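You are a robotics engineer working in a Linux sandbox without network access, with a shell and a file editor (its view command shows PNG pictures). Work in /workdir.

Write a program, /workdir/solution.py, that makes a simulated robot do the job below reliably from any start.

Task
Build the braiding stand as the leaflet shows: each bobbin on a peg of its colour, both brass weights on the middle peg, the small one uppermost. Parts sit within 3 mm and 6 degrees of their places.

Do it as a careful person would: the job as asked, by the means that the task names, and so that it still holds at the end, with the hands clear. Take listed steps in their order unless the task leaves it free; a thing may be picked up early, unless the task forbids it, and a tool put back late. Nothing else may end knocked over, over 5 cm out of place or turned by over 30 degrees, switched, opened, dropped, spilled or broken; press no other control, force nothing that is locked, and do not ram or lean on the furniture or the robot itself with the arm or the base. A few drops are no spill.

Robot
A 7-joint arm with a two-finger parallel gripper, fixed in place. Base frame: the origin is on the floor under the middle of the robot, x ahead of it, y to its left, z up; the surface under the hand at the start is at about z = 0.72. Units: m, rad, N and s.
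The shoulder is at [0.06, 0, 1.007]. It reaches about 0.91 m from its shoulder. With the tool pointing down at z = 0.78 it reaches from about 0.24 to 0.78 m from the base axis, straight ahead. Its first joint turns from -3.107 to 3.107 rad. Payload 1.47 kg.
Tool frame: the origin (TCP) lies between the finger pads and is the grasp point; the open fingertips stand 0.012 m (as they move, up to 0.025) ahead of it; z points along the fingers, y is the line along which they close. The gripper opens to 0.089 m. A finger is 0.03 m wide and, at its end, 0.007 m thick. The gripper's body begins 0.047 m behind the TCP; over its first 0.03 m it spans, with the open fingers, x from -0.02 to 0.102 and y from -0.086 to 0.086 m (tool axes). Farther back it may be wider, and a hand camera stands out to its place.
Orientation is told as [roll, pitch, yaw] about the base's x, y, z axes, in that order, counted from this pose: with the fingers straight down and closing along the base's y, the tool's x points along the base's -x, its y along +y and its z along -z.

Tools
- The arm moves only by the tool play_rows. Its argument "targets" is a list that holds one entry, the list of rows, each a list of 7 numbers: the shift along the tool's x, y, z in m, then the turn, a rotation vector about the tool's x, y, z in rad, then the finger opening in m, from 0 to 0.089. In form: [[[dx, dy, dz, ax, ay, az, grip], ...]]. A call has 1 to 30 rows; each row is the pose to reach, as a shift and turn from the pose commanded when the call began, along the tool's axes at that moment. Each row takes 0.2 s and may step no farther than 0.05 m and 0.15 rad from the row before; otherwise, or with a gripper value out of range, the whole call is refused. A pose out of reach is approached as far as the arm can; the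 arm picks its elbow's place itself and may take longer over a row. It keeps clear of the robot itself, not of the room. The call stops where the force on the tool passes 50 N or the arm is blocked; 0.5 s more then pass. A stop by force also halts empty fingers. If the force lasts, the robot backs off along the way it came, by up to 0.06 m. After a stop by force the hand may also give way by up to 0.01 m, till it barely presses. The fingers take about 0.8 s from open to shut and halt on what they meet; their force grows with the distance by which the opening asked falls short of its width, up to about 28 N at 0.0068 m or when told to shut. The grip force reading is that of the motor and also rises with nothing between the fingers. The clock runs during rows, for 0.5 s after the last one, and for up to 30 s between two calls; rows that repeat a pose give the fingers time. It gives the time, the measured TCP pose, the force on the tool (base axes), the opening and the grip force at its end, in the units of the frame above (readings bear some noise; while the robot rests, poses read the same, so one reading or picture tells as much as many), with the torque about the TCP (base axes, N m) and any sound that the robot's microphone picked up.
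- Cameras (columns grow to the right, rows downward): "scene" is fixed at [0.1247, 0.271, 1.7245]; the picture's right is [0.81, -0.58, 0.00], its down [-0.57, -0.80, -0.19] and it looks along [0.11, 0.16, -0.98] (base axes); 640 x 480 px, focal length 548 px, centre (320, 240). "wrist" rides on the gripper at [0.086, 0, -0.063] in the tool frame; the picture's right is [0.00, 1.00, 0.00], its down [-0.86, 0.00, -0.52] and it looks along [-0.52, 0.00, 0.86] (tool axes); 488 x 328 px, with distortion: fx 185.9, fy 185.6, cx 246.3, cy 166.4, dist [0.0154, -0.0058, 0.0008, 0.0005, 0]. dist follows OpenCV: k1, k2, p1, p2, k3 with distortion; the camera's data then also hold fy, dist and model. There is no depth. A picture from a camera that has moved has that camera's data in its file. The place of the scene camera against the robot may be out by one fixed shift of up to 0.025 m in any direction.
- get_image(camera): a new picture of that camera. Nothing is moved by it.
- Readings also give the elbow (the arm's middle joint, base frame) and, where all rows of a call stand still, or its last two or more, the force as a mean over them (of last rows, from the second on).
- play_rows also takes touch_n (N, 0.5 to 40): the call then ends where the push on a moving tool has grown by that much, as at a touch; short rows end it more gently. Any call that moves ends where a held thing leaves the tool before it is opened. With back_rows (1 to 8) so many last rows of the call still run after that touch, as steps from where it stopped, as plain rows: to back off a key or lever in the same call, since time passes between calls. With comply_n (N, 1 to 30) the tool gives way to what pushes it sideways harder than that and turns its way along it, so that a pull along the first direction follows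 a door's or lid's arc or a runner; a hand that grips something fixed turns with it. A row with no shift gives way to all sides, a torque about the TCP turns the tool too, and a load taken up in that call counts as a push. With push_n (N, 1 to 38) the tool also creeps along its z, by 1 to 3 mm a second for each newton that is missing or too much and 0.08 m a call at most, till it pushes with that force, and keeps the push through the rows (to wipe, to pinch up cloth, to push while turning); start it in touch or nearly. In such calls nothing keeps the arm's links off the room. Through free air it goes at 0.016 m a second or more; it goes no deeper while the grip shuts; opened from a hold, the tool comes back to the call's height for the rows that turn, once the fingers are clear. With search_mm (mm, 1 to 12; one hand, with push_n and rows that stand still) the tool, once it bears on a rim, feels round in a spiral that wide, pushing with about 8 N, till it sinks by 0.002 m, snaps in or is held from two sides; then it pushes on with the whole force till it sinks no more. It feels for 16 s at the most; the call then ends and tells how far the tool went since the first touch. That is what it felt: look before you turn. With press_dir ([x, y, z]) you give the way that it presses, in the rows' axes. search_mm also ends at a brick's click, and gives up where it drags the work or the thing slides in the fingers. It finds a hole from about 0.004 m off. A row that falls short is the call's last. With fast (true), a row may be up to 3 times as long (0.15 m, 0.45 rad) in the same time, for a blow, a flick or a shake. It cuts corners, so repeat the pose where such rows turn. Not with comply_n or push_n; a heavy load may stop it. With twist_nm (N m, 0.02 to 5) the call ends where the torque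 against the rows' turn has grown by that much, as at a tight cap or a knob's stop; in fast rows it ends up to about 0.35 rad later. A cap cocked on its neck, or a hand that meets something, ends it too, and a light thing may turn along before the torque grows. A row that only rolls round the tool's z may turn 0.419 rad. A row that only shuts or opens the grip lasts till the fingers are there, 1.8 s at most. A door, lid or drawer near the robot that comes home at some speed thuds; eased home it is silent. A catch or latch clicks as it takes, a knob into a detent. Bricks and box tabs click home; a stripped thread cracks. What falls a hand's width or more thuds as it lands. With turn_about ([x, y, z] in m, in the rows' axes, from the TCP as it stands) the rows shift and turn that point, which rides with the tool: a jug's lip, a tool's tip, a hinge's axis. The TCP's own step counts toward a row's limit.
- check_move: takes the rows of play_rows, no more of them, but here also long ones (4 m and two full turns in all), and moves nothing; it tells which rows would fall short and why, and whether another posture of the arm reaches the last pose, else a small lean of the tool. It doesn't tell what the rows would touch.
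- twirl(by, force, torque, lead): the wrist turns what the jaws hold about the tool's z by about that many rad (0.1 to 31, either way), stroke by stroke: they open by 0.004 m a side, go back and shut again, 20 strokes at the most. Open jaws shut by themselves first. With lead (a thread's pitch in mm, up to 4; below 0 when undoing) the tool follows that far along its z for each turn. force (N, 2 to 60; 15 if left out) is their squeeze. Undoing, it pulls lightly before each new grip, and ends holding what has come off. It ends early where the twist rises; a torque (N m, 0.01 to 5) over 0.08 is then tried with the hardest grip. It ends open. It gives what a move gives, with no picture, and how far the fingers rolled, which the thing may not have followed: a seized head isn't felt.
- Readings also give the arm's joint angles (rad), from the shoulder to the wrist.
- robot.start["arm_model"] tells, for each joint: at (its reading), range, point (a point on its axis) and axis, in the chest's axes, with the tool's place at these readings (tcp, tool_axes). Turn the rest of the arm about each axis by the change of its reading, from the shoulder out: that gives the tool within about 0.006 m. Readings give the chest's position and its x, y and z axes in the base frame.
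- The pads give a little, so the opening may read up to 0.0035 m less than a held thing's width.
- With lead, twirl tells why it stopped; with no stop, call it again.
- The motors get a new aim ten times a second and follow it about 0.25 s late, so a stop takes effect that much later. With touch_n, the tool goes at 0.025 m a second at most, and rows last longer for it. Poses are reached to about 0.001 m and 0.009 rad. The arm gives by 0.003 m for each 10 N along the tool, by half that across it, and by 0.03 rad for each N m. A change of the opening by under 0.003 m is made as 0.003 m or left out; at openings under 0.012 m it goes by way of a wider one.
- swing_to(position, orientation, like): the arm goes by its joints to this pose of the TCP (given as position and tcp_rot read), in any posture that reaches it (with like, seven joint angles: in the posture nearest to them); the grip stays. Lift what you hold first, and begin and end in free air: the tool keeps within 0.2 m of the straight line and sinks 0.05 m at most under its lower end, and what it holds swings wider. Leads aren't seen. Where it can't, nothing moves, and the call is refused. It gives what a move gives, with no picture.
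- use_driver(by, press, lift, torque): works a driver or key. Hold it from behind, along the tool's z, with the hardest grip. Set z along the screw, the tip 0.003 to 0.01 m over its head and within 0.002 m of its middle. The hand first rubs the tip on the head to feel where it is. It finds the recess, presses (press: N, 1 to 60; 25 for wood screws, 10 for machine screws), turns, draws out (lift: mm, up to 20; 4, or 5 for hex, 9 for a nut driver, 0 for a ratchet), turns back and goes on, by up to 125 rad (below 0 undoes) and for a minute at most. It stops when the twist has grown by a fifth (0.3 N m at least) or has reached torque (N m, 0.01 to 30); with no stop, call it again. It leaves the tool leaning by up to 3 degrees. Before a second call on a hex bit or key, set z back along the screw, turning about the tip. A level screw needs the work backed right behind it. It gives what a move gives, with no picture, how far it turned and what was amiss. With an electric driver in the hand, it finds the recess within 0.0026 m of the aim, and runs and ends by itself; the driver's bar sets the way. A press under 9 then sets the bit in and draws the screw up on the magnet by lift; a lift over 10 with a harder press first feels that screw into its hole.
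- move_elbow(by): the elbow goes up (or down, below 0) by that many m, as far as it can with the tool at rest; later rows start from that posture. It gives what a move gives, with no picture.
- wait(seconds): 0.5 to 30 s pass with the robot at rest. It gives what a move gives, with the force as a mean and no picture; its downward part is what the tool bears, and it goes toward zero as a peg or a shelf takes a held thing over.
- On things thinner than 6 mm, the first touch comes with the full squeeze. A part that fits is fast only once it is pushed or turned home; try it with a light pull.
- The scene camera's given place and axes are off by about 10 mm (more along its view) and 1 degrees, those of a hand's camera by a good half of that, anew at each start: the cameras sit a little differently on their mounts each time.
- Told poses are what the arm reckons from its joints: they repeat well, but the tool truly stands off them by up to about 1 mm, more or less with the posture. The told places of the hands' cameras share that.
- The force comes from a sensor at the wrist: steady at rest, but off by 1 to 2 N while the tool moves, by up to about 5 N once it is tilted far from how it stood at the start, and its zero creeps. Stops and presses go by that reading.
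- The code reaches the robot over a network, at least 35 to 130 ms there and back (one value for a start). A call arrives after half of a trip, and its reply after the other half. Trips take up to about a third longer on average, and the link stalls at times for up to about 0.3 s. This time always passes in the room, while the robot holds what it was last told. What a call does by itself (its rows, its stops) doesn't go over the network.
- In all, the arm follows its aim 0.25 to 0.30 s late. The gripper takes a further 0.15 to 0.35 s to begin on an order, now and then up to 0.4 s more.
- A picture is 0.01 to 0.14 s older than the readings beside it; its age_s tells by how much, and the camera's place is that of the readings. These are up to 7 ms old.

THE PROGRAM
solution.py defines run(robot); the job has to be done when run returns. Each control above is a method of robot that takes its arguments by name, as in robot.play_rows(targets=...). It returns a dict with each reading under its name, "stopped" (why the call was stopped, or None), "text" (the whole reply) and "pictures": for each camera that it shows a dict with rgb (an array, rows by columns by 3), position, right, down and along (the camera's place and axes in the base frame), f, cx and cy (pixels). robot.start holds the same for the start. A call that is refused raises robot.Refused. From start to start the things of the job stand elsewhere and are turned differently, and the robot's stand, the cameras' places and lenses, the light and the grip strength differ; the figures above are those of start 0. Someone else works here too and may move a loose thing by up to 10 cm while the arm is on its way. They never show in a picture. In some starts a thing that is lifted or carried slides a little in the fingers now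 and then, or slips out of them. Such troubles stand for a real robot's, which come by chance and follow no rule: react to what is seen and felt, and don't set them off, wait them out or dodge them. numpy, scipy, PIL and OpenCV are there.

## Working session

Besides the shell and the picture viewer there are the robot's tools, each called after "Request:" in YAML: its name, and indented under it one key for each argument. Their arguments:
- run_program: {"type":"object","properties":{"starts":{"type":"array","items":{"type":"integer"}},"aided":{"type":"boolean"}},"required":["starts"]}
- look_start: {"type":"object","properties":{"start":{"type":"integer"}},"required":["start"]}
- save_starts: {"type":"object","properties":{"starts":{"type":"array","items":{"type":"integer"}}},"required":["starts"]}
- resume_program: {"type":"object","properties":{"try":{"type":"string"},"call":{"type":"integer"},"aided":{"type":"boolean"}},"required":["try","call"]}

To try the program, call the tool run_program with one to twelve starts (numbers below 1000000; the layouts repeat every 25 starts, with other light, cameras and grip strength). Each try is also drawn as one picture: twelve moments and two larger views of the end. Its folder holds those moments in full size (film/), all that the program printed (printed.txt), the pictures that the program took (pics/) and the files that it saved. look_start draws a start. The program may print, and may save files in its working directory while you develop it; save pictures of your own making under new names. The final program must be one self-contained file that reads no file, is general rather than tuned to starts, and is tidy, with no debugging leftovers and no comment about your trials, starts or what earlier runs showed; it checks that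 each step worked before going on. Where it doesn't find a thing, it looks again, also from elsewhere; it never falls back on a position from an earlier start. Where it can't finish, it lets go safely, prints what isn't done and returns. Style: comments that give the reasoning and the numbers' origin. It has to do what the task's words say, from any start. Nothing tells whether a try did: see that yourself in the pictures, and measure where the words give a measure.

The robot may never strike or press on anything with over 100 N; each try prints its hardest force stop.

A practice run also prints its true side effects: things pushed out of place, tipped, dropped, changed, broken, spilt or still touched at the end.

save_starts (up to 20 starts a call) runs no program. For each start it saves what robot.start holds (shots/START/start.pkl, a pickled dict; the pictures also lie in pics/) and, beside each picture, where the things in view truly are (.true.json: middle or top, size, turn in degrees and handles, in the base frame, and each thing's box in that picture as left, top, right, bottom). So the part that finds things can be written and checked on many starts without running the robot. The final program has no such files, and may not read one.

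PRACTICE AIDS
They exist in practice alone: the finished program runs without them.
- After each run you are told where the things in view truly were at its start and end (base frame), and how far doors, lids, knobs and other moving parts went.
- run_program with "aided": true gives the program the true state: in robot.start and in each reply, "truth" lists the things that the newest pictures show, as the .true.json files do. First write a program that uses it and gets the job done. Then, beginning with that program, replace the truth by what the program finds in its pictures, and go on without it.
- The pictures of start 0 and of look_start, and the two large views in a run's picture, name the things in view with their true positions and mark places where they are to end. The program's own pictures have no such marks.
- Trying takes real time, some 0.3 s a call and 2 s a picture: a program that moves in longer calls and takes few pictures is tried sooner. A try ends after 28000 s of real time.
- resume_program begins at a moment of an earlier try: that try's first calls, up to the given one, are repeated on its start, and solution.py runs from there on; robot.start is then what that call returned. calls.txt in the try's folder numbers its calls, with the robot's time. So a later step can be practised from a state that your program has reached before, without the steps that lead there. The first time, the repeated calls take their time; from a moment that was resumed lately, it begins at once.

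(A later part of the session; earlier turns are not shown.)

View /workdir/v/s0.png

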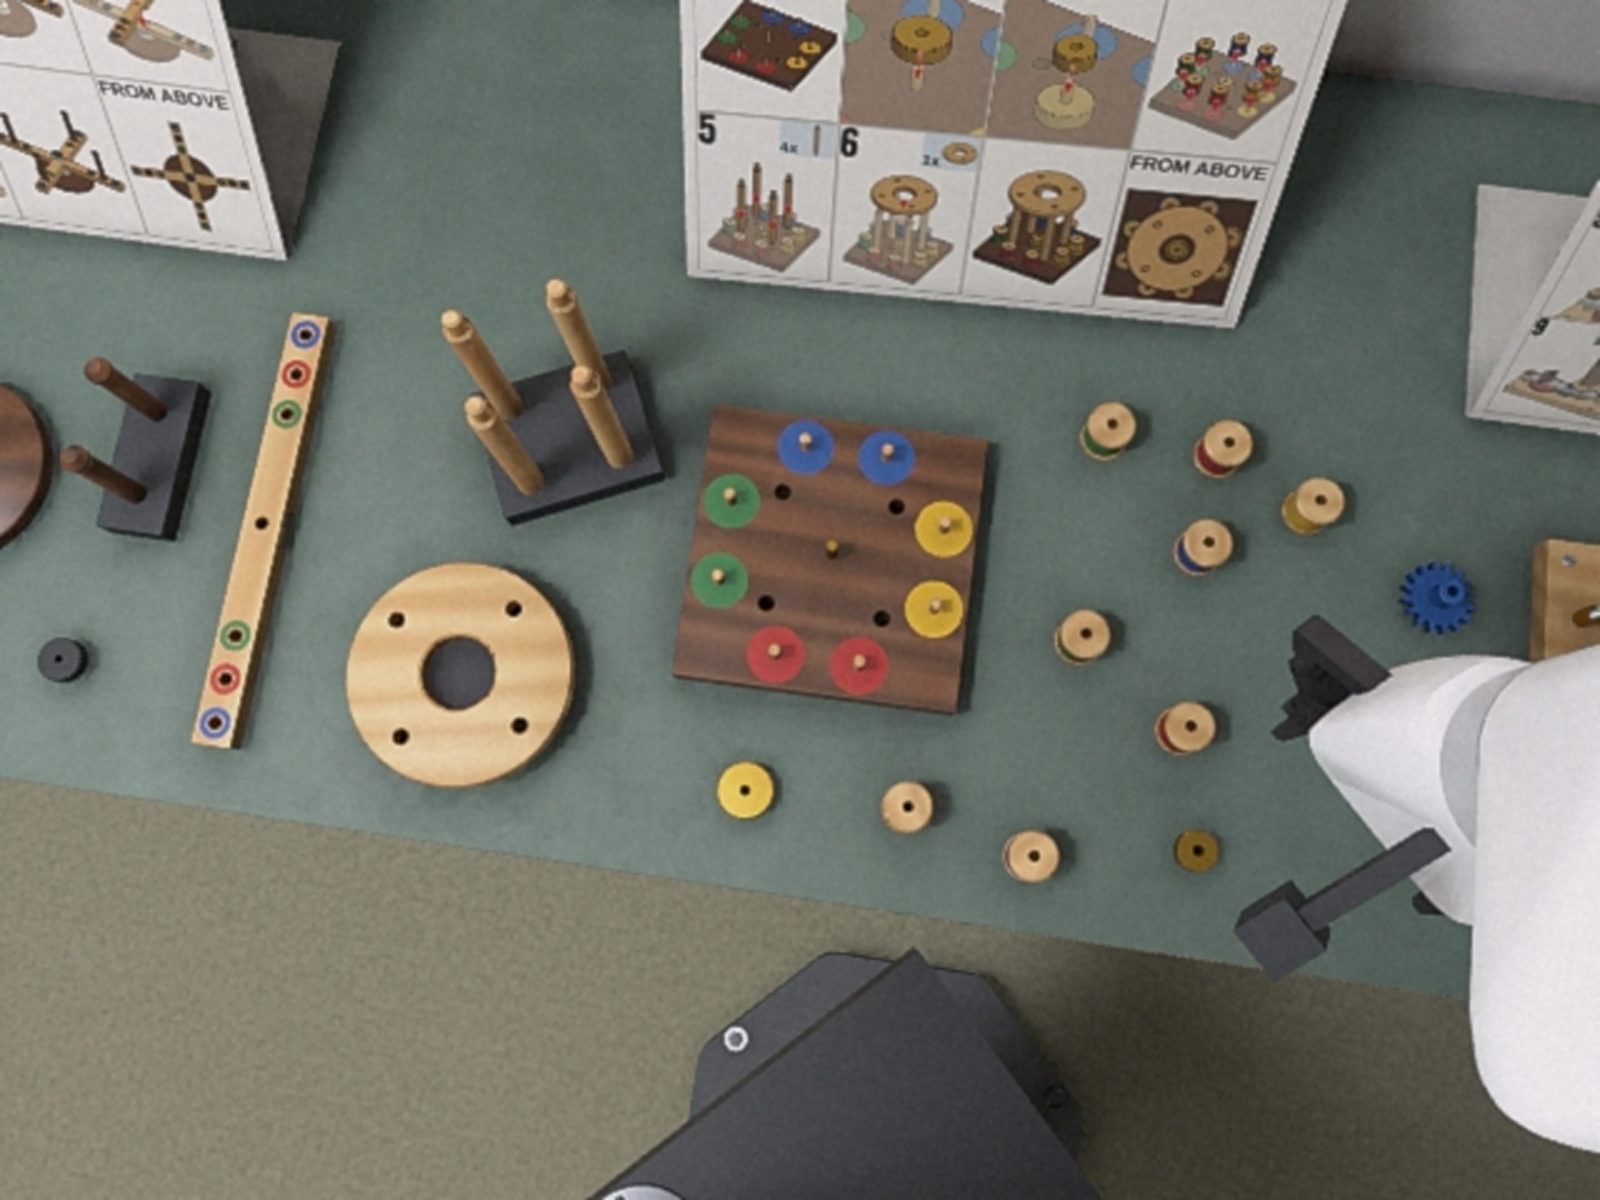

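View /workdir/v/m0.jpg

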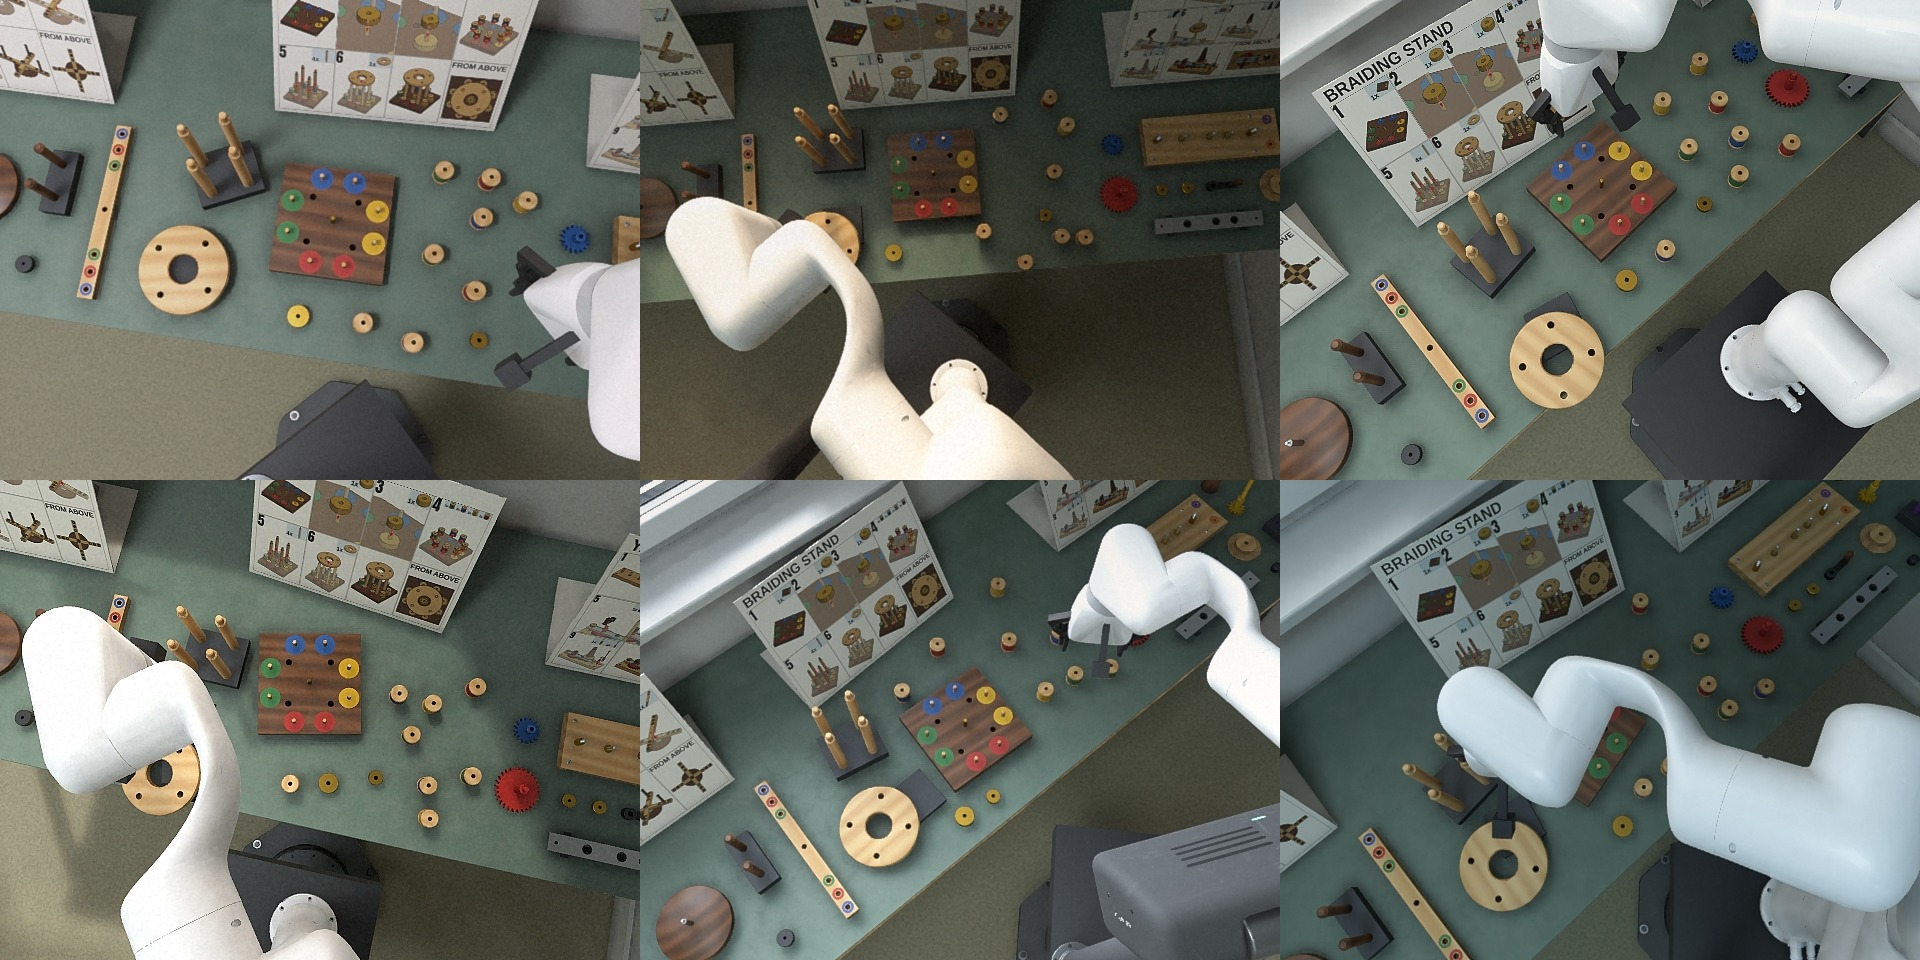

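View /workdir/v/m6.jpg

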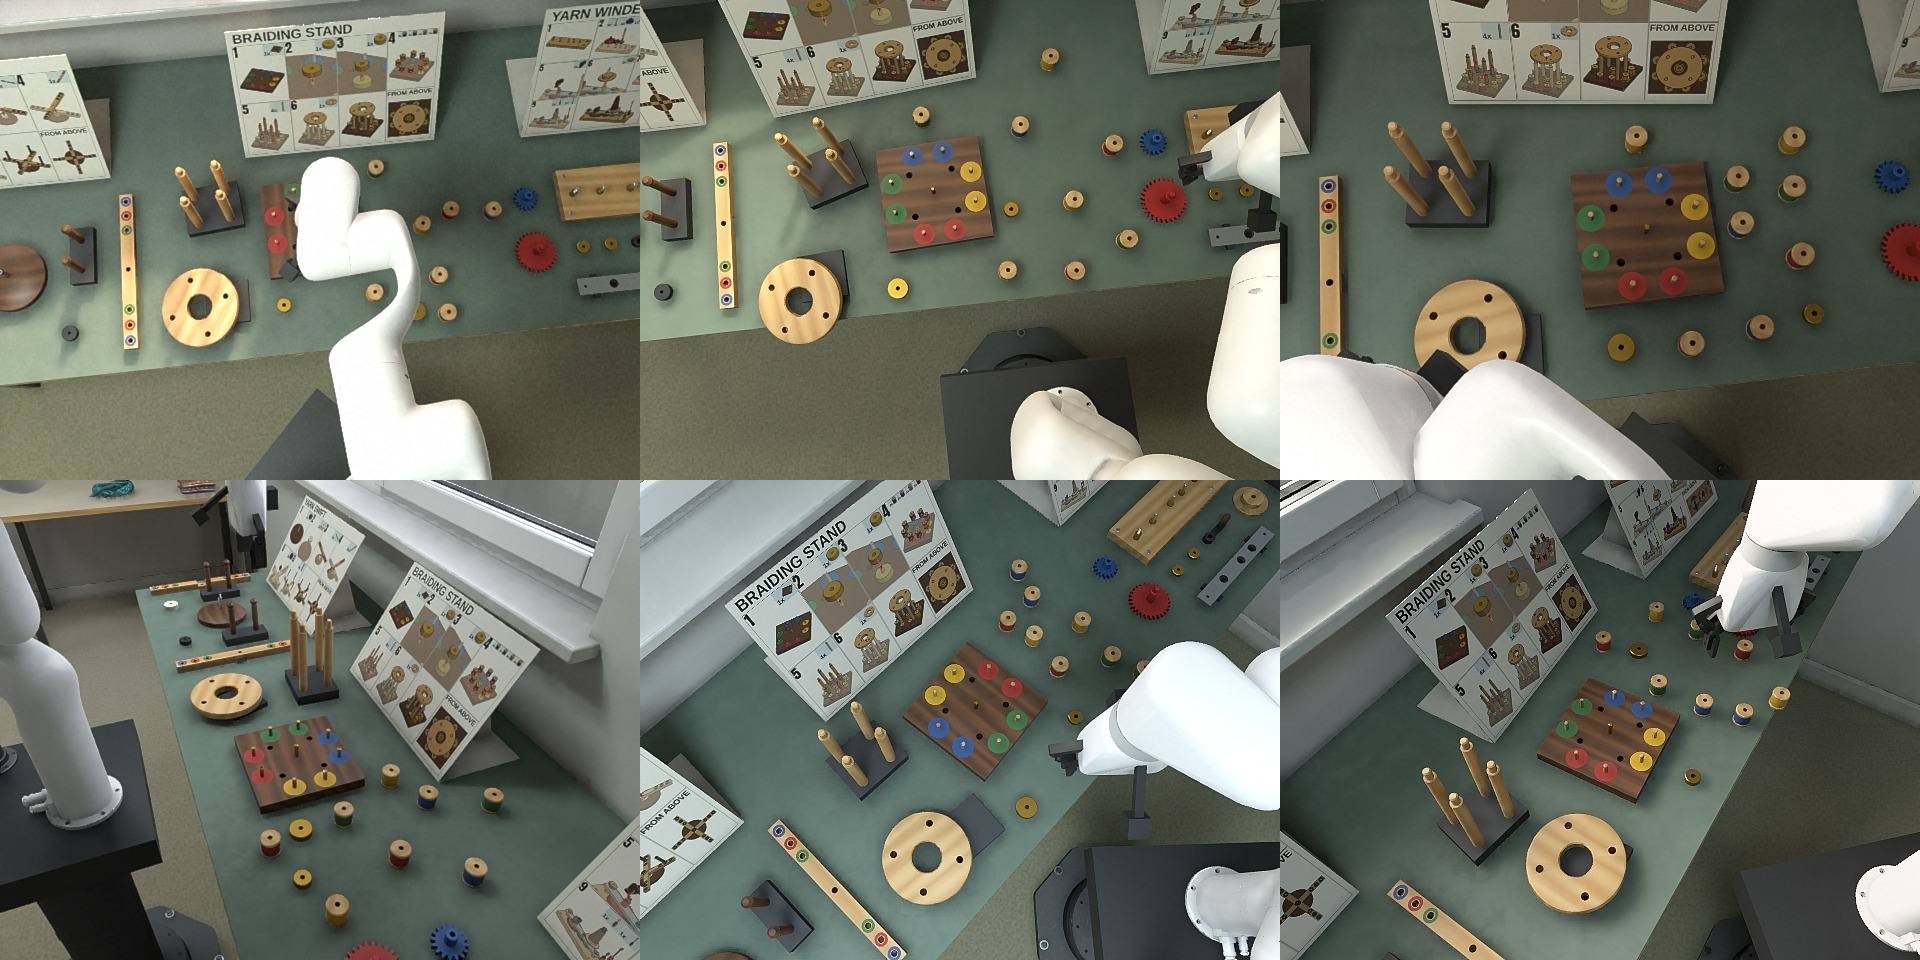

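View /workdir/v/m12.jpg

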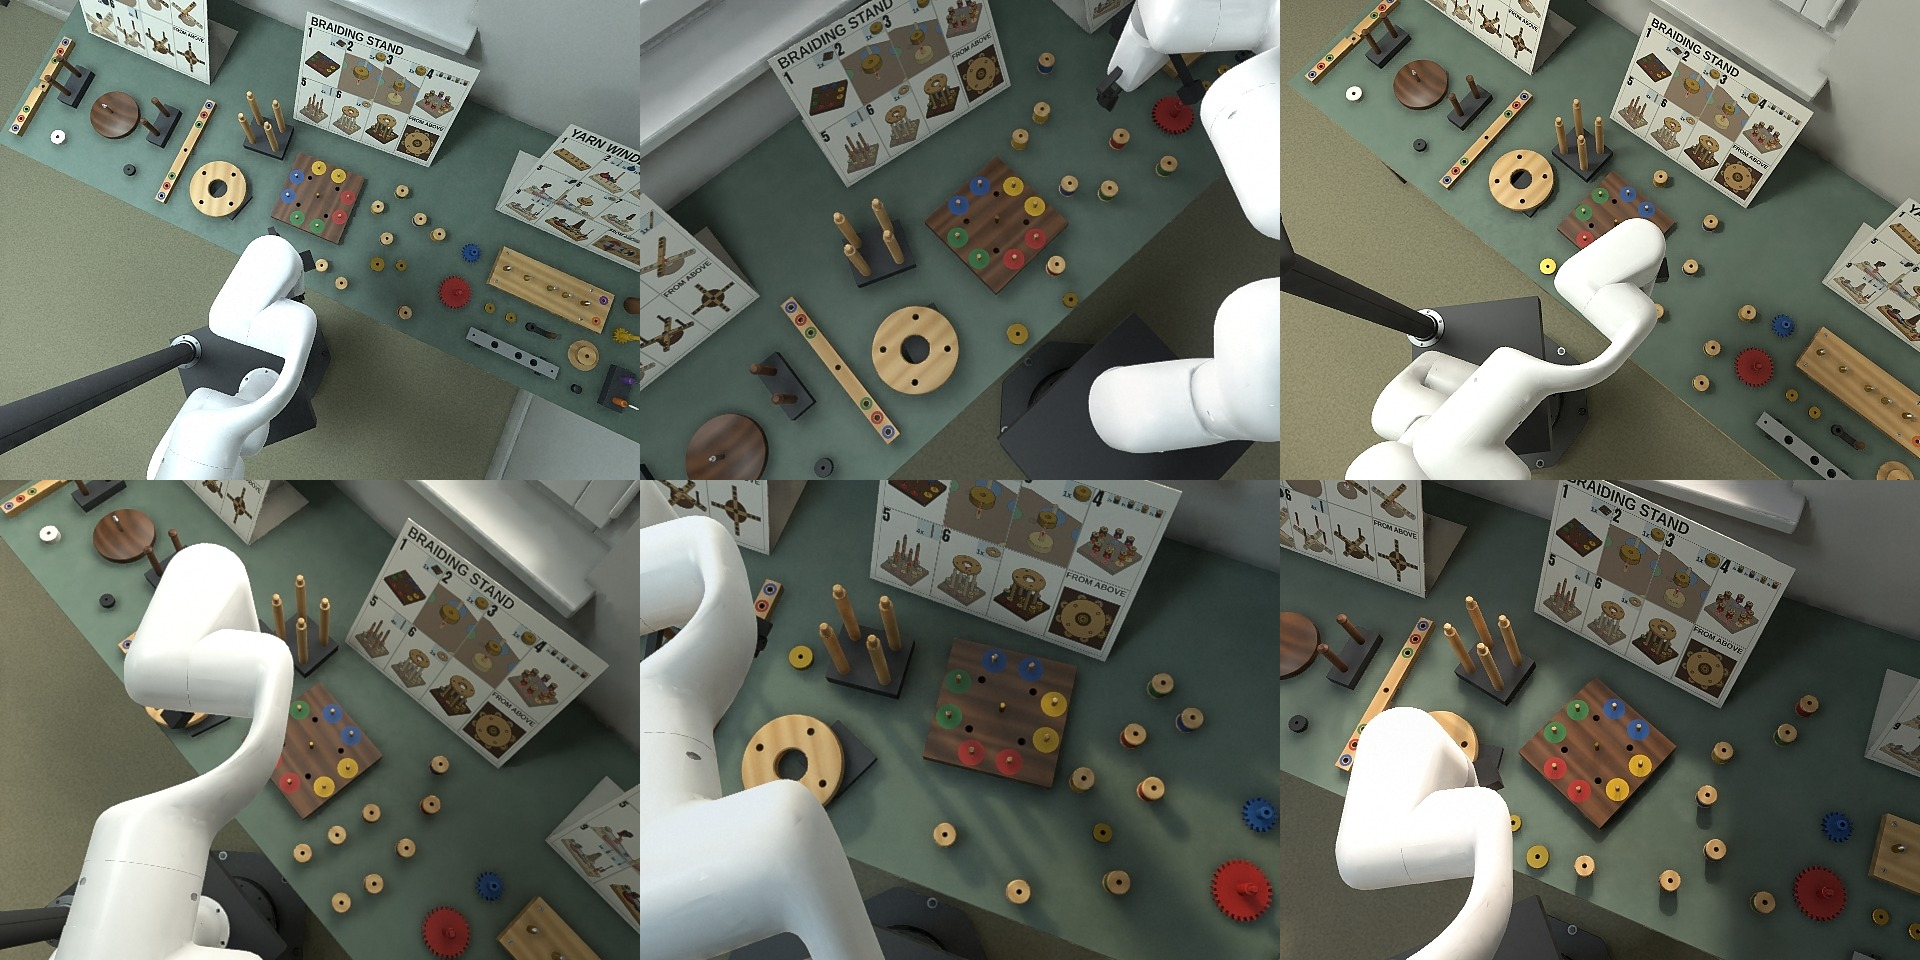

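View /workdir/v/m18.jpg

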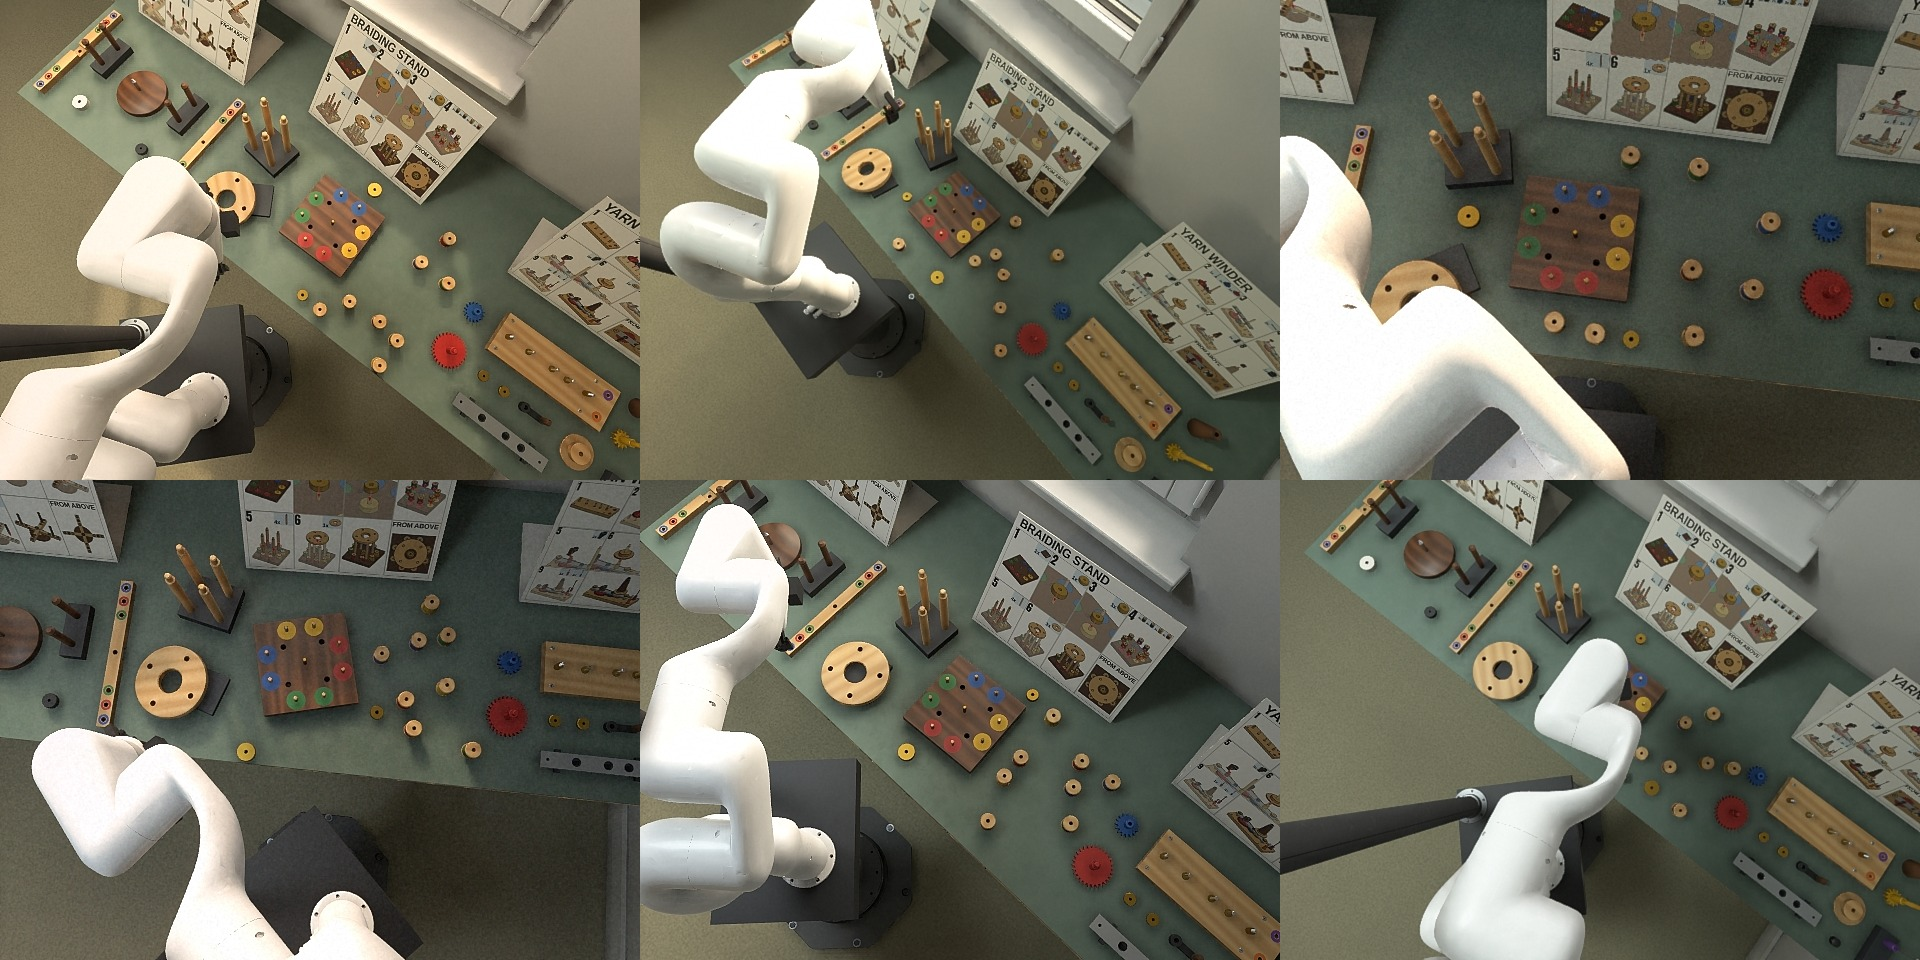

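```bash
cd /workdir; python3 -c "
import json,numpy as np
for s in range(25):
    T={}
    for c in ('scene','wrist'):
        for t in json.load(open(f'shots/{s}/pics/000_{c}.true.json'))['things']:
            T[(t['name'],tuple(t['centre']))]=t
    T=list(T.values())
    def g(n): return [t for t in T if n in t['name']]
    b=g('base');tp=g('top');L=g('leg')
    print(s,len(T),'base',[(t['centre'],t['yaw']) for t in b],'top',[(t['centre'],t['yaw'],t['tilt'],t['foot_top_z']) for t in tp],'legs',len(L),np.round(np.mean([t['centre'] for t in L],0),3), 'rmax leg %.2f'%max(np.hypot(*t['centre'][:2]) for t in L),'bob r %.2f %.2f'%(min(np.hypot(*t['centre'][:2]) for t in g('bobbin')+g('weight')),max(np.hypot(*t['centre'][:2]) for t in g('bobbin'))), set(t['tilt'] for t in T), set(tuple(t['size']) for t in T if 'top' in t['name'] or 'leg' in t['name']))
"
```

```text
0 16 base [([0.282, 0.475, 0.747], -45.0)] top [([0.017, 0.564, 0.743], -31.0, 0, [0.734, 0.752])] legs 4 [0.18  0.667 0.821] rmax leg 0.72 bob r 0.34 0.67 {0} {(0.019, 0.019, 0.186), (0.162, 0.162, 0.018)}
1 16 base [([0.392, 0.357, 0.747], -45.0)] top [([0.104, 0.437, 0.74], 166.0, 8, [0.716, 0.764])] legs 4 [0.293 0.569 0.821] rmax leg 0.68 bob r 0.37 0.76 {0, 8} {(0.019, 0.019, 0.186), (0.162, 0.162, 0.018)}
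2 16 base [([0.48, -0.017, 0.747], -87.0)] top [([0.289, 0.252, 0.741], 16.0, 9, [0.713, 0.768])] legs 4 [0.511 0.22  0.821] rmax leg 0.59 bob r 0.31 0.66 {0, 9} {(0.019, 0.019, 0.186), (0.162, 0.162, 0.018)}
3 16 base [([0.518, 0.089, 0.747], -78.0)] top [([0.282, 0.333, 0.742], 105.0, 9, [0.716, 0.767])] legs 4 [0.53  0.288 0.821] rmax leg 0.65 bob r 0.33 0.63 {0, 9} {(0.019, 0.019, 0.186), (0.162, 0.162, 0.018)}
4 16 base [([0.355, 0.419, 0.747], -48.0)] top [([0.123, 0.568, 0.738], -41.0, 6, [0.72, 0.756])] legs 4 [0.286 0.651 0.821] rmax leg 0.75 bob r 0.41 0.80 {0, 6} {(0.019, 0.019, 0.186), (0.162, 0.162, 0.018)}
5 16 base [([0.359, 0.414, 0.747], 59.0)] top [([0.106, 0.526, 0.74], -138.0, 8, [0.715, 0.764])] legs 4 [0.25  0.621 0.821] rmax leg 0.71 bob r 0.33 0.72 {0, 8} {(0.019, 0.019, 0.186), (0.162, 0.162, 0.018)}
6 16 base [([0.419, 0.435, 0.747], -133.0)] top [([0.137, 0.504, 0.741], -165.0, 9, [0.715, 0.768])] legs 4 [0.315 0.626 0.821] rmax leg 0.74 bob r 0.44 0.73 {0, 9} {(0.019, 0.019, 0.186), (0.162, 0.162, 0.018)}
7 16 base [([0.513, 0.191, 0.747], -87.0)] top [([0.332, 0.464, 0.74], -167.0, 8, [0.715, 0.765])] legs 4 [0.576 0.39  0.821] rmax leg 0.73 bob r 0.34 0.77 {0, 8} {(0.019, 0.019, 0.186), (0.162, 0.162, 0.018)}
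8 16 base [([0.377, 0.361, 0.747], -45.0)] top [([0.1, 0.464, 0.741], 145.0, 9, [0.718, 0.765])] legs 4 [0.242 0.632 0.821] rmax leg 0.72 bob r 0.35 0.69 {0, 9} {(0.019, 0.019, 0.186), (0.162, 0.162, 0.018)}
9 16 base [([0.447, -0.029, 0.747], -92.0)] top [([0.37, 0.224, 0.743], 66.0, 0, [0.734, 0.752])] legs 4 [0.572 0.209 0.821] rmax leg 0.65 bob r 0.40 0.78 {0} {(0.019, 0.019, 0.186), (0.162, 0.162, 0.018)}
10 16 base [([0.435, 0.415, 0.747], 50.0)] top [([0.154, 0.513, 0.738], -51.0, 6, [0.72, 0.755])] legs 4 [0.338 0.625 0.821] rmax leg 0.75 bob r 0.41 0.81 {0, 6} {(0.019, 0.019, 0.186), (0.162, 0.162, 0.018)}
11 16 base [([0.463, 0.36, 0.747], -129.0)] top [([0.233, 0.468, 0.743], 48.0, 0, [0.734, 0.752])] legs 4 [0.342 0.61  0.821] rmax leg 0.74 bob r 0.42 0.79 {0} {(0.019, 0.019, 0.186), (0.162, 0.162, 0.018)}
12 16 base [([0.378, 0.447, 0.747], 47.0)] top [([0.121, 0.566, 0.743], -113.0, 0, [0.734, 0.752])] legs 4 [0.305 0.665 0.821] rmax leg 0.77 bob r 0.41 0.71 {0} {(0.019, 0.019, 0.186), (0.162, 0.162, 0.018)}
13 16 base [([0.467, -0.055, 0.747], -87.0)] top [([0.38, 0.225, 0.743], -85.0, 0, [0.734, 0.752])] legs 4 [0.574 0.16  0.821] rmax leg 0.64 bob r 0.26 0.77 {0} {(0.019, 0.019, 0.186), (0.162, 0.162, 0.018)}
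14 16 base [([0.367, 0.368, 0.747], -49.0)] top [([0.148, 0.511, 0.743], -136.0, 0, [0.734, 0.752])] legs 4 [0.306 0.57  0.821] rmax leg 0.69 bob r 0.34 0.69 {0} {(0.019, 0.019, 0.186), (0.162, 0.162, 0.018)}
15 16 base [([0.445, 0.117, 0.747], -93.0)] top [([0.323, 0.388, 0.742], -136.0, 9, [0.715, 0.768])] legs 4 [0.588 0.308 0.821] rmax leg 0.71 bob r 0.30 0.62 {0, 9} {(0.019, 0.019, 0.186), (0.162, 0.162, 0.018)}
16 16 base [([0.534, -0.027, 0.747], -84.0)] top [([0.338, 0.245, 0.74], 36.0, 8, [0.719, 0.761])] legs 4 [0.543 0.201 0.821] rmax leg 0.62 bob r 0.31 0.71 {0, 8} {(0.019, 0.019, 0.186), (0.162, 0.162, 0.018)}
17 16 base [([0.356, 0.409, 0.747], -66.0)] top [([0.081, 0.519, 0.739], -58.0, 7, [0.717, 0.762])] legs 4 [0.239 0.638 0.821] rmax leg 0.73 bob r 0.33 0.82 {0, 7} {(0.019, 0.019, 0.186), (0.162, 0.162, 0.018)}
18 16 base [([0.428, 0.393, 0.747], -45.0)] top [([0.155, 0.497, 0.739], -82.0, 7, [0.717, 0.762])] legs 4 [0.29  0.628 0.821] rmax leg 0.73 bob r 0.39 0.79 {0, 7} {(0.019, 0.019, 0.186), (0.162, 0.162, 0.018)}
19 16 base [([0.48, -0.025, 0.747], -90.0)] top [([0.364, 0.269, 0.743], 176.0, 10, [0.72, 0.765])] legs 4 [0.582 0.186 0.821] rmax leg 0.65 bob r 0.29 0.70 {0, 10} {(0.019, 0.019, 0.186), (0.162, 0.162, 0.018)}
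20 16 base [([0.448, 0.038, 0.747], -91.0)] top [([0.294, 0.291, 0.74], -72.0, 8, [0.716, 0.763])] legs 4 [0.576 0.234 0.821] rmax leg 0.66 bob r 0.28 0.62 {0, 8} {(0.019, 0.019, 0.186), (0.162, 0.162, 0.018)}
21 16 base [([0.338, 0.465, 0.747], 59.0)] top [([0.088, 0.614, 0.74], 151.0, 8, [0.716, 0.765])] legs 4 [0.263 0.704 0.821] rmax leg 0.80 bob r 0.41 0.75 {0, 8} {(0.019, 0.019, 0.186), (0.162, 0.162, 0.018)}
22 16 base [([0.412, 0.318, 0.747], -42.0)] top [([0.157, 0.422, 0.743], -146.0, 0, [0.734, 0.752])] legs 4 [0.328 0.541 0.821] rmax leg 0.67 bob r 0.36 0.75 {0} {(0.019, 0.019, 0.186), (0.162, 0.162, 0.018)}
23 16 base [([0.301, 0.412, 0.747], -45.0)] top [([0.012, 0.517, 0.743], 96.0, 0, [0.734, 0.752])] legs 4 [0.192 0.654 0.821] rmax leg 0.73 bob r 0.35 0.65 {0} {(0.019, 0.019, 0.186), (0.162, 0.162, 0.018)}
24 16 base [([0.433, 0.47, 0.747], -48.0)] top [([0.189, 0.547, 0.743], 46.0, 0, [0.734, 0.752])] legs 4 [0.318 0.674 0.821] rmax leg 0.78 bob r 0.44 0.91 {0} {(0.019, 0.019, 0.186), (0.162, 0.162, 0.018)}
```

```bash
cd /workdir; cat > tr.py <<'E'
import json,numpy as np,pickle
def truth(s):
    T={}
    for c in ('scene','wrist'):
        for t in json.load(open(f'/workdir/shots/{s}/pics/000_{c}.true.json'))['things']:
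            T[(t['name'],tuple(t['centre']))]=t
    return list(T.values())
def start(s): return pickle.load(open(f'/workdir/shots/{s}/start.pkl','rb'))
E
python3 -c "
from tr import *
for s in range(25):
    T=truth(s); d=start(s)
    sh=np.array(d['arm_model']['point'][0])+d['chest position']
    def r(t): return np.hypot(*(np.array(t['centre'])-sh)[:2])
    b=sorted(r(t) for t in T if 'bobbin' in t['name'] or 'weight' in t['name'])
    L=sorted(r(t) for t in T if 'leg' in t['name'])
    P=np.array([t['centre'][:2] for t in T if 'leg' not in t['name'] and 'top' not in t['name'] and 'base' not in t['name']])
    D=np.linalg.norm(P[:,None]-P,axis=2)+np.eye(len(P))
    base=[t for t in T if 'base' in t['name']][0]
    y=np.radians(base['yaw']);Q=(P-base['centre'][:2])@np.array([[np.cos(y),-np.sin(y)],[np.sin(y),np.cos(y)]])
    print(s,sh.round(3),np.round(b[:1]+b[-3:],2),np.round(L,2),'mind %.3f'%D.min(),'base gap %.3f'%(np.abs(Q).max(1).min()-.102),'rbase %.2f'%r(base),d['joint angles'])
print(start(24)['arm_model'])
for t in truth(24): print(t['name'],t['centre'])
"
```

```text
0 [0.06  0.    1.007] [0.3  0.6  0.62 0.62] [0.64 0.65 0.7  0.71] mind 0.077 base gap 0.071 rbase 0.52 [1.094, -0.503, -0.438, 2.14, -0.206, 1.466, -2.416]
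1 [0.06  0.    1.007] [0.32 0.63 0.65 0.7 ] [0.57 0.6  0.63 0.66] mind 0.053 base gap 0.042 rbase 0.49 [1.414, -0.379, 0.017, 2.077, 0.007, 1.443, -1.714]
2 [0.06  0.    1.007] [0.25 0.51 0.53 0.61] [0.46 0.48 0.52 0.54] mind 0.084 base gap 0.055 rbase 0.42 [1.559, -0.644, -1.257, 2.009, -0.618, 1.398, -2.644]
3 [0.06  0.    1.007] [0.27 0.48 0.49 0.57] [0.51 0.55 0.56 0.59] mind 0.063 base gap 0.074 rbase 0.47 [0.73, -0.237, -0.049, 1.981, -0.012, 1.396, -2.457]
4 [ 0.06  -0.     1.007] [0.38 0.67 0.69 0.75] [0.64 0.69 0.69 0.73] mind 0.072 base gap 0.041 rbase 0.51 [1.086, -0.271, -0.497, 2.093, -0.133, 1.288, -2.503]
5 [0.06  0.    1.007] [0.28 0.54 0.54 0.66] [0.61 0.64 0.67 0.69] mind 0.053 base gap 0.067 rbase 0.51 [1.203, 0.098, 0.003, 1.848, 0.0, 1.196, -1.937]
6 [0.06  0.    1.007] [0.39 0.61 0.65 0.68] [0.64 0.66 0.7  0.72] mind 0.064 base gap 0.050 rbase 0.56 [0.852, -0.073, 0.007, 1.927, 0.002, 1.288, -2.283]
7 [0.06  0.    1.007] [0.28 0.57 0.64 0.71] [0.61 0.63 0.66 0.69] mind 0.118 base gap 0.042 rbase 0.49 [-0.576, -0.105, 0.007, 2.073, 0.0, 1.173, 2.573]
8 [0.06  0.    1.007] [0.31 0.56 0.63 0.64] [0.61 0.65 0.66 0.7 ] mind 0.072 base gap 0.041 rbase 0.48 [1.607, -0.403, 0.012, 2.108, 0.005, 1.436, -1.522]
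9 [ 0.06  -0.     1.007] [0.35 0.61 0.67 0.73] [0.51 0.54 0.57 0.6 ] mind 0.061 base gap 0.050 rbase 0.39 [0.545, -0.04, 0.003, 1.843, 0.0, 1.34, -2.594]
10 [0.06  0.    1.007] [0.37 0.66 0.68 0.75] [0.64 0.67 0.7  0.73] mind 0.063 base gap 0.062 rbase 0.56 [0.96, -0.538, 0.002, 2.304, 0.002, 1.375, -2.182]
11 [ 0.06  -0.     1.007] [0.37 0.66 0.72 0.73] [0.63 0.66 0.68 0.71] mind 0.078 base gap 0.044 rbase 0.54 [1.278, -0.37, -0.712, 2.21, -0.253, 1.229, -2.456]
12 [ 0.06  -0.     1.007] [0.36 0.63 0.64 0.66] [0.67 0.69 0.73 0.75] mind 0.065 base gap 0.064 rbase 0.55 [0.911, -0.555, 0.003, 2.372, 0.002, 1.325, -2.229]
13 [ 0.06  -0.     1.007] [0.21 0.55 0.6  0.72] [0.49 0.54 0.54 0.58] mind 0.070 base gap 0.042 rbase 0.41 [-0.597, 0.028, -0.065, 1.888, 0.002, 1.225, 2.478]
14 [0.06  0.    1.007] [0.31 0.59 0.64 0.64] [0.58 0.61 0.64 0.66] mind 0.076 base gap 0.053 rbase 0.48 [1.119, -0.565, -0.494, 2.18, -0.258, 1.475, -2.421]
15 [0.06  0.    1.007] [0.24 0.5  0.54 0.56] [0.57 0.6  0.62 0.65] mind 0.068 base gap 0.049 rbase 0.40 [1.18, -0.497, -0.529, 2.143, -0.246, 1.44, -2.405]
16 [ 0.06  -0.     1.007] [0.26 0.56 0.64 0.65] [0.49 0.51 0.54 0.56] mind 0.071 base gap 0.044 rbase 0.47 [0.682, -0.009, 0.01, 1.873, 0.0, 1.276, -2.45]
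17 [0.06  0.    1.007] [0.3  0.59 0.69 0.76] [0.62 0.66 0.67 0.71] mind 0.073 base gap 0.064 rbase 0.50 [1.295, -0.456, 0.007, 2.407, 0.002, 1.19, -1.843]
18 [0.06  0.    1.007] [0.34 0.67 0.69 0.74] [0.63 0.66 0.68 0.71] mind 0.058 base gap 0.050 rbase 0.54 [1.161, -0.511, -0.003, 2.253, -0.002, 1.4, -1.984]
19 [ 0.06  -0.     1.007] [0.23 0.49 0.57 0.65] [0.51 0.55 0.56 0.6 ] mind 0.064 base gap 0.041 rbase 0.42 [0.873, -0.159, -0.363, 1.929, -0.059, 1.365, -2.615]
20 [0.06  0.    1.007] [0.22 0.54 0.55 0.56] [0.53 0.55 0.59 0.6 ] mind 0.061 base gap 0.051 rbase 0.39 [0.855, -0.059, 0.016, 2.051, 0.002, 1.152, -2.271]
21 [ 0.06  -0.     1.007] [0.4  0.61 0.64 0.7 ] [0.69 0.73 0.73 0.78] mind 0.064 base gap 0.036 rbase 0.54 [1.681, -0.232, 0.003, 2.147, 0.0, 1.225, -1.457]
22 [0.06  0.    1.007] [0.31 0.63 0.64 0.69] [0.56 0.59 0.62 0.64] mind 0.058 base gap 0.035 rbase 0.47 [1.468, -0.307, 0.017, 2.014, 0.002, 1.433, -1.655]
23 [0.06  0.    1.007] [0.3  0.56 0.6  0.66] [0.62 0.67 0.67 0.71] mind 0.069 base gap 0.050 rbase 0.48 [1.044, -0.253, 0.017, 2.236, 0.003, 1.159, -2.082]
24 [0.06  0.    1.007] [0.4  0.61 0.63 0.86] [0.69 0.7  0.74 0.76] mind 0.063 base gap 0.094 rbase 0.60 [0.887, -0.255, 0.012, 2.161, 0.003, 1.236, -2.244]
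{'at': [0.88715, -0.25395, 0.01257, 2.16019, 0.00367, 1.23622, -2.24432], 'range': [[-3.05433, 3.05433], [-2.02458, 2.05949], [-3.05433, 3.05433], [-0.05236, 3.15905], [-3.05433, 3.05433], [-1.65806, 3.10669], [-3.05433, 3.05433]], 'point': [[0.06, 0.0, 0.0], [0.06, 0.0, 0.0], [0.0135, -0.0571, 0.2836], [0.0451, -0.0173, 0.2968], [0.2623, 0.2558, 0.2572], [0.2623, 0.2558, 0.2572], [0.3096, 0.3152, 0.1602]], 'axis': [[0.0, 0.0, 1.0], [-0.7752, 0.6317, 0.0], [-0.1587, -0.1948, 0.9679], [-0.7828, 0.6222, -0.0031], [0.5884, 0.7386, -0.3292], [-0.7821, 0.6232, 0.0003], [-0.0008, -0.0005, -1.0]], 'slides': [False, False, False, False, False, False, False], 'tcp': [0.3095, 0.3151, 0.0104], 'tool_axes': [[-1.0, -0.0007, 0.0008], [-0.0007, 1.0, -0.0005], [-0.0008, -0.0005, -1.0]]}
braiding stand base [0.433, 0.47, 0.747]
large counterweight [0.357, 0.262, 0.726]
small counterweight [0.433, 0.197, 0.726]
red braiding bobbin [0.601, 0.332, 0.738]
red braiding bobbin [0.255, 0.36, 0.738]
yellow braiding bobbin [0.54, 0.299, 0.738]
yellow braiding bobbin [0.535, 0.21, 0.738]
blue braiding bobbin [0.621, 0.246, 0.738]
blue braiding bobbin [0.766, 0.493, 0.738]
green braiding bobbin [0.59, 0.155, 0.738]
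green braiding bobbin [0.481, 0.242, 0.738]
braiding stand leg [0.273, 0.667, 0.821]
braiding stand leg [0.306, 0.718, 0.821]
braiding stand leg [0.33, 0.63, 0.821]
braiding stand leg [0.363, 0.68, 0.821]
braiding stand top [0.189, 0.547, 0.743]
```

```bash
cd /workdir; cat > arm0.py <<'E'
import numpy as np, cv2, pickle, json
from scipy.spatial.transform import Rotation as Rot
R0=np.diag([-1.,1.,-1.])
def tool_axes(h,t=0.):
    x=np.array([np.cos(t)*np.cos(h),np.cos(t)*np.sin(h),np.sin(t)])
    z=np.array([np.sin(t)*np.cos(h),np.sin(t)*np.sin(h),-np.cos(t)])
    return np.column_stack([x,np.cross(z,x),z])
def wrap(a): return (a+np.pi)%(2*np.pi)-np.pi
class Arm:
    def __init__(s,robot):
        s.r=robot; s.take(robot.start); s.grip=0.089; s.log=[]
    def take(s,d):
        s.d=d; s.p=np.array(d['position']); s.R=Rot.from_euler('xyz',d['tcp_rot']).as_matrix()@R0
        s.q=np.array(d['joint angles']); s.f=np.array(d['wrist_force'])
        return d
    def rows(s,poses,**k):
        rows=[]
        for p,R,g in poses:
            rows.append([*map(float,s.R.T@(p-s.p)),*map(float,Rot.from_matrix(s.R.T@R).as_rotvec()),float(g)])
        return s.take(s.r.play_rows(targets=[rows],**k))
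    def go(s,p,R=None,g=None,step=0.04,**k):
        p=np.array(p,float); R=s.R if R is None else R
        if g is not None: s.grip=g
        for _ in range(5):
            w=Rot.from_matrix(s.R.T@R).as_rotvec()
            n=int(max(1,np.ceil(np.linalg.norm(p-s.p)/step),np.ceil(np.linalg.norm(w)/0.14)))
            d=s.rows([(s.p+(p-s.p)*i/n,s.R@Rot.from_rotvec(w*i/n).as_matrix(),s.grip) for i in range(1,min(n,30)+1)],**k)
            if n<=30: break
        print('go',p.round(4),'err',((s.p-p)*1e3).round(1),(Rot.from_matrix(s.R@R.T).as_rotvec()*1e3).round(0),'q',s.q,'F',s.f,'w',d['gripper_width'],d['stopped'],'t',d['time'],list(d.get('pictures',{})))
        return d
    def look(s,cam='wrist',tag=''):
        d=s.r.get_image(camera=cam); P=d['pictures'][cam]
        s.log.append(dict(tag=tag,cam=cam,pic=P,p=s.p,R=s.R,truth=d.get('truth')))
        return P
    def save(s): pickle.dump(s.log,open('log.pkl','wb'))
E
cat arm0.py > solution.py; cat >> solution.py <<'E'
def run(robot):
    a=Arm(robot); T=robot.start['truth']
    if isinstance(T,dict): print(T.keys()); T=T['things']
    g=lambda n:[np.array(t['centre']) for t in T if n in t['name']]
    b=g('base')[0]; az=np.arctan2(b[1],b[0]-.06)
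    h0=np.arctan2(a.R[1,0],a.R[0,0]); 
    a.go([*(b[:2]*.8),1.05],tool_axes(az+np.sign(-a.q[6])*1.5))
    print(a.d['text'])
    a.go([*(b[:2]*.8),1.05],tool_axes(az,.5)); a.look()
    a.go([*(b[:2]),.92],tool_axes(az,.5)); a.look()
    a.go([*(b[:2]),.82],tool_axes(az,.5)); a.look()
    a.go([*(b[:2]),.82],tool_axes(az,.0)); a.look();a.look('scene')
    a.go([*(b[:2]),.82],tool_axes(az+1.5,.0)); a.look()
    a.go([*(b[:2]),.95],tool_axes(az+2.6,.0)); a.look()
    a.go([*(b[:2]),1.0],tool_axes(az+2.6,-.4)); a.look()
    a.go([*(b[:2]),1.0],tool_axes(az+1,.0))
    c=np.mean(g('leg'),0); az=np.arctan2(c[1],c[0]-.06)
    a.go([*(c[:2]),1.0],tool_axes(az,.5)); a.look()
    a.go([*(c[:2]),.95],tool_axes(az,.5)); a.look();a.look('scene')
    a.go([*(c[:2]*.9),1.0],tool_axes(az,.0)); a.look()
    c=g('top')[0]; az=np.arctan2(c[1],c[0]-.06)
    a.go([*(c[:2]),1.0],tool_axes(az,.0)); a.look()
    a.go([*(c[:2]),.83],tool_axes(az,.0)); a.look()
    a.go([*(c[:2]),1.0],tool_axes(az,.0))
    c=g('bobbin')[0]; az=np.arctan2(c[1],c[0]-.06)
    a.go([*(c[:2]),1.0],tool_axes(az,.0)); a.look()
    a.go([*(c[:2]),.82],tool_axes(az,.0)); a.look()
    a.go([*(c[:2]),.78],tool_axes(az,.0)); a.look()
    a.go([*(c[:2]),.745],tool_axes(az,.0)); a.look()
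    a.go([*(c[:2]),.745],g=0.);a.go(a.p); a.look(); print(a.d['text'])
    a.go([*(c[:2]),.8]); a.look(); print(robot.wait(seconds=1)['text'])
    a.go([*(c[:2]),.746]);a.go(a.p,g=.06);a.go([*(c[:2]),.9])
    a.save()
E
```

```text
(no output)
```

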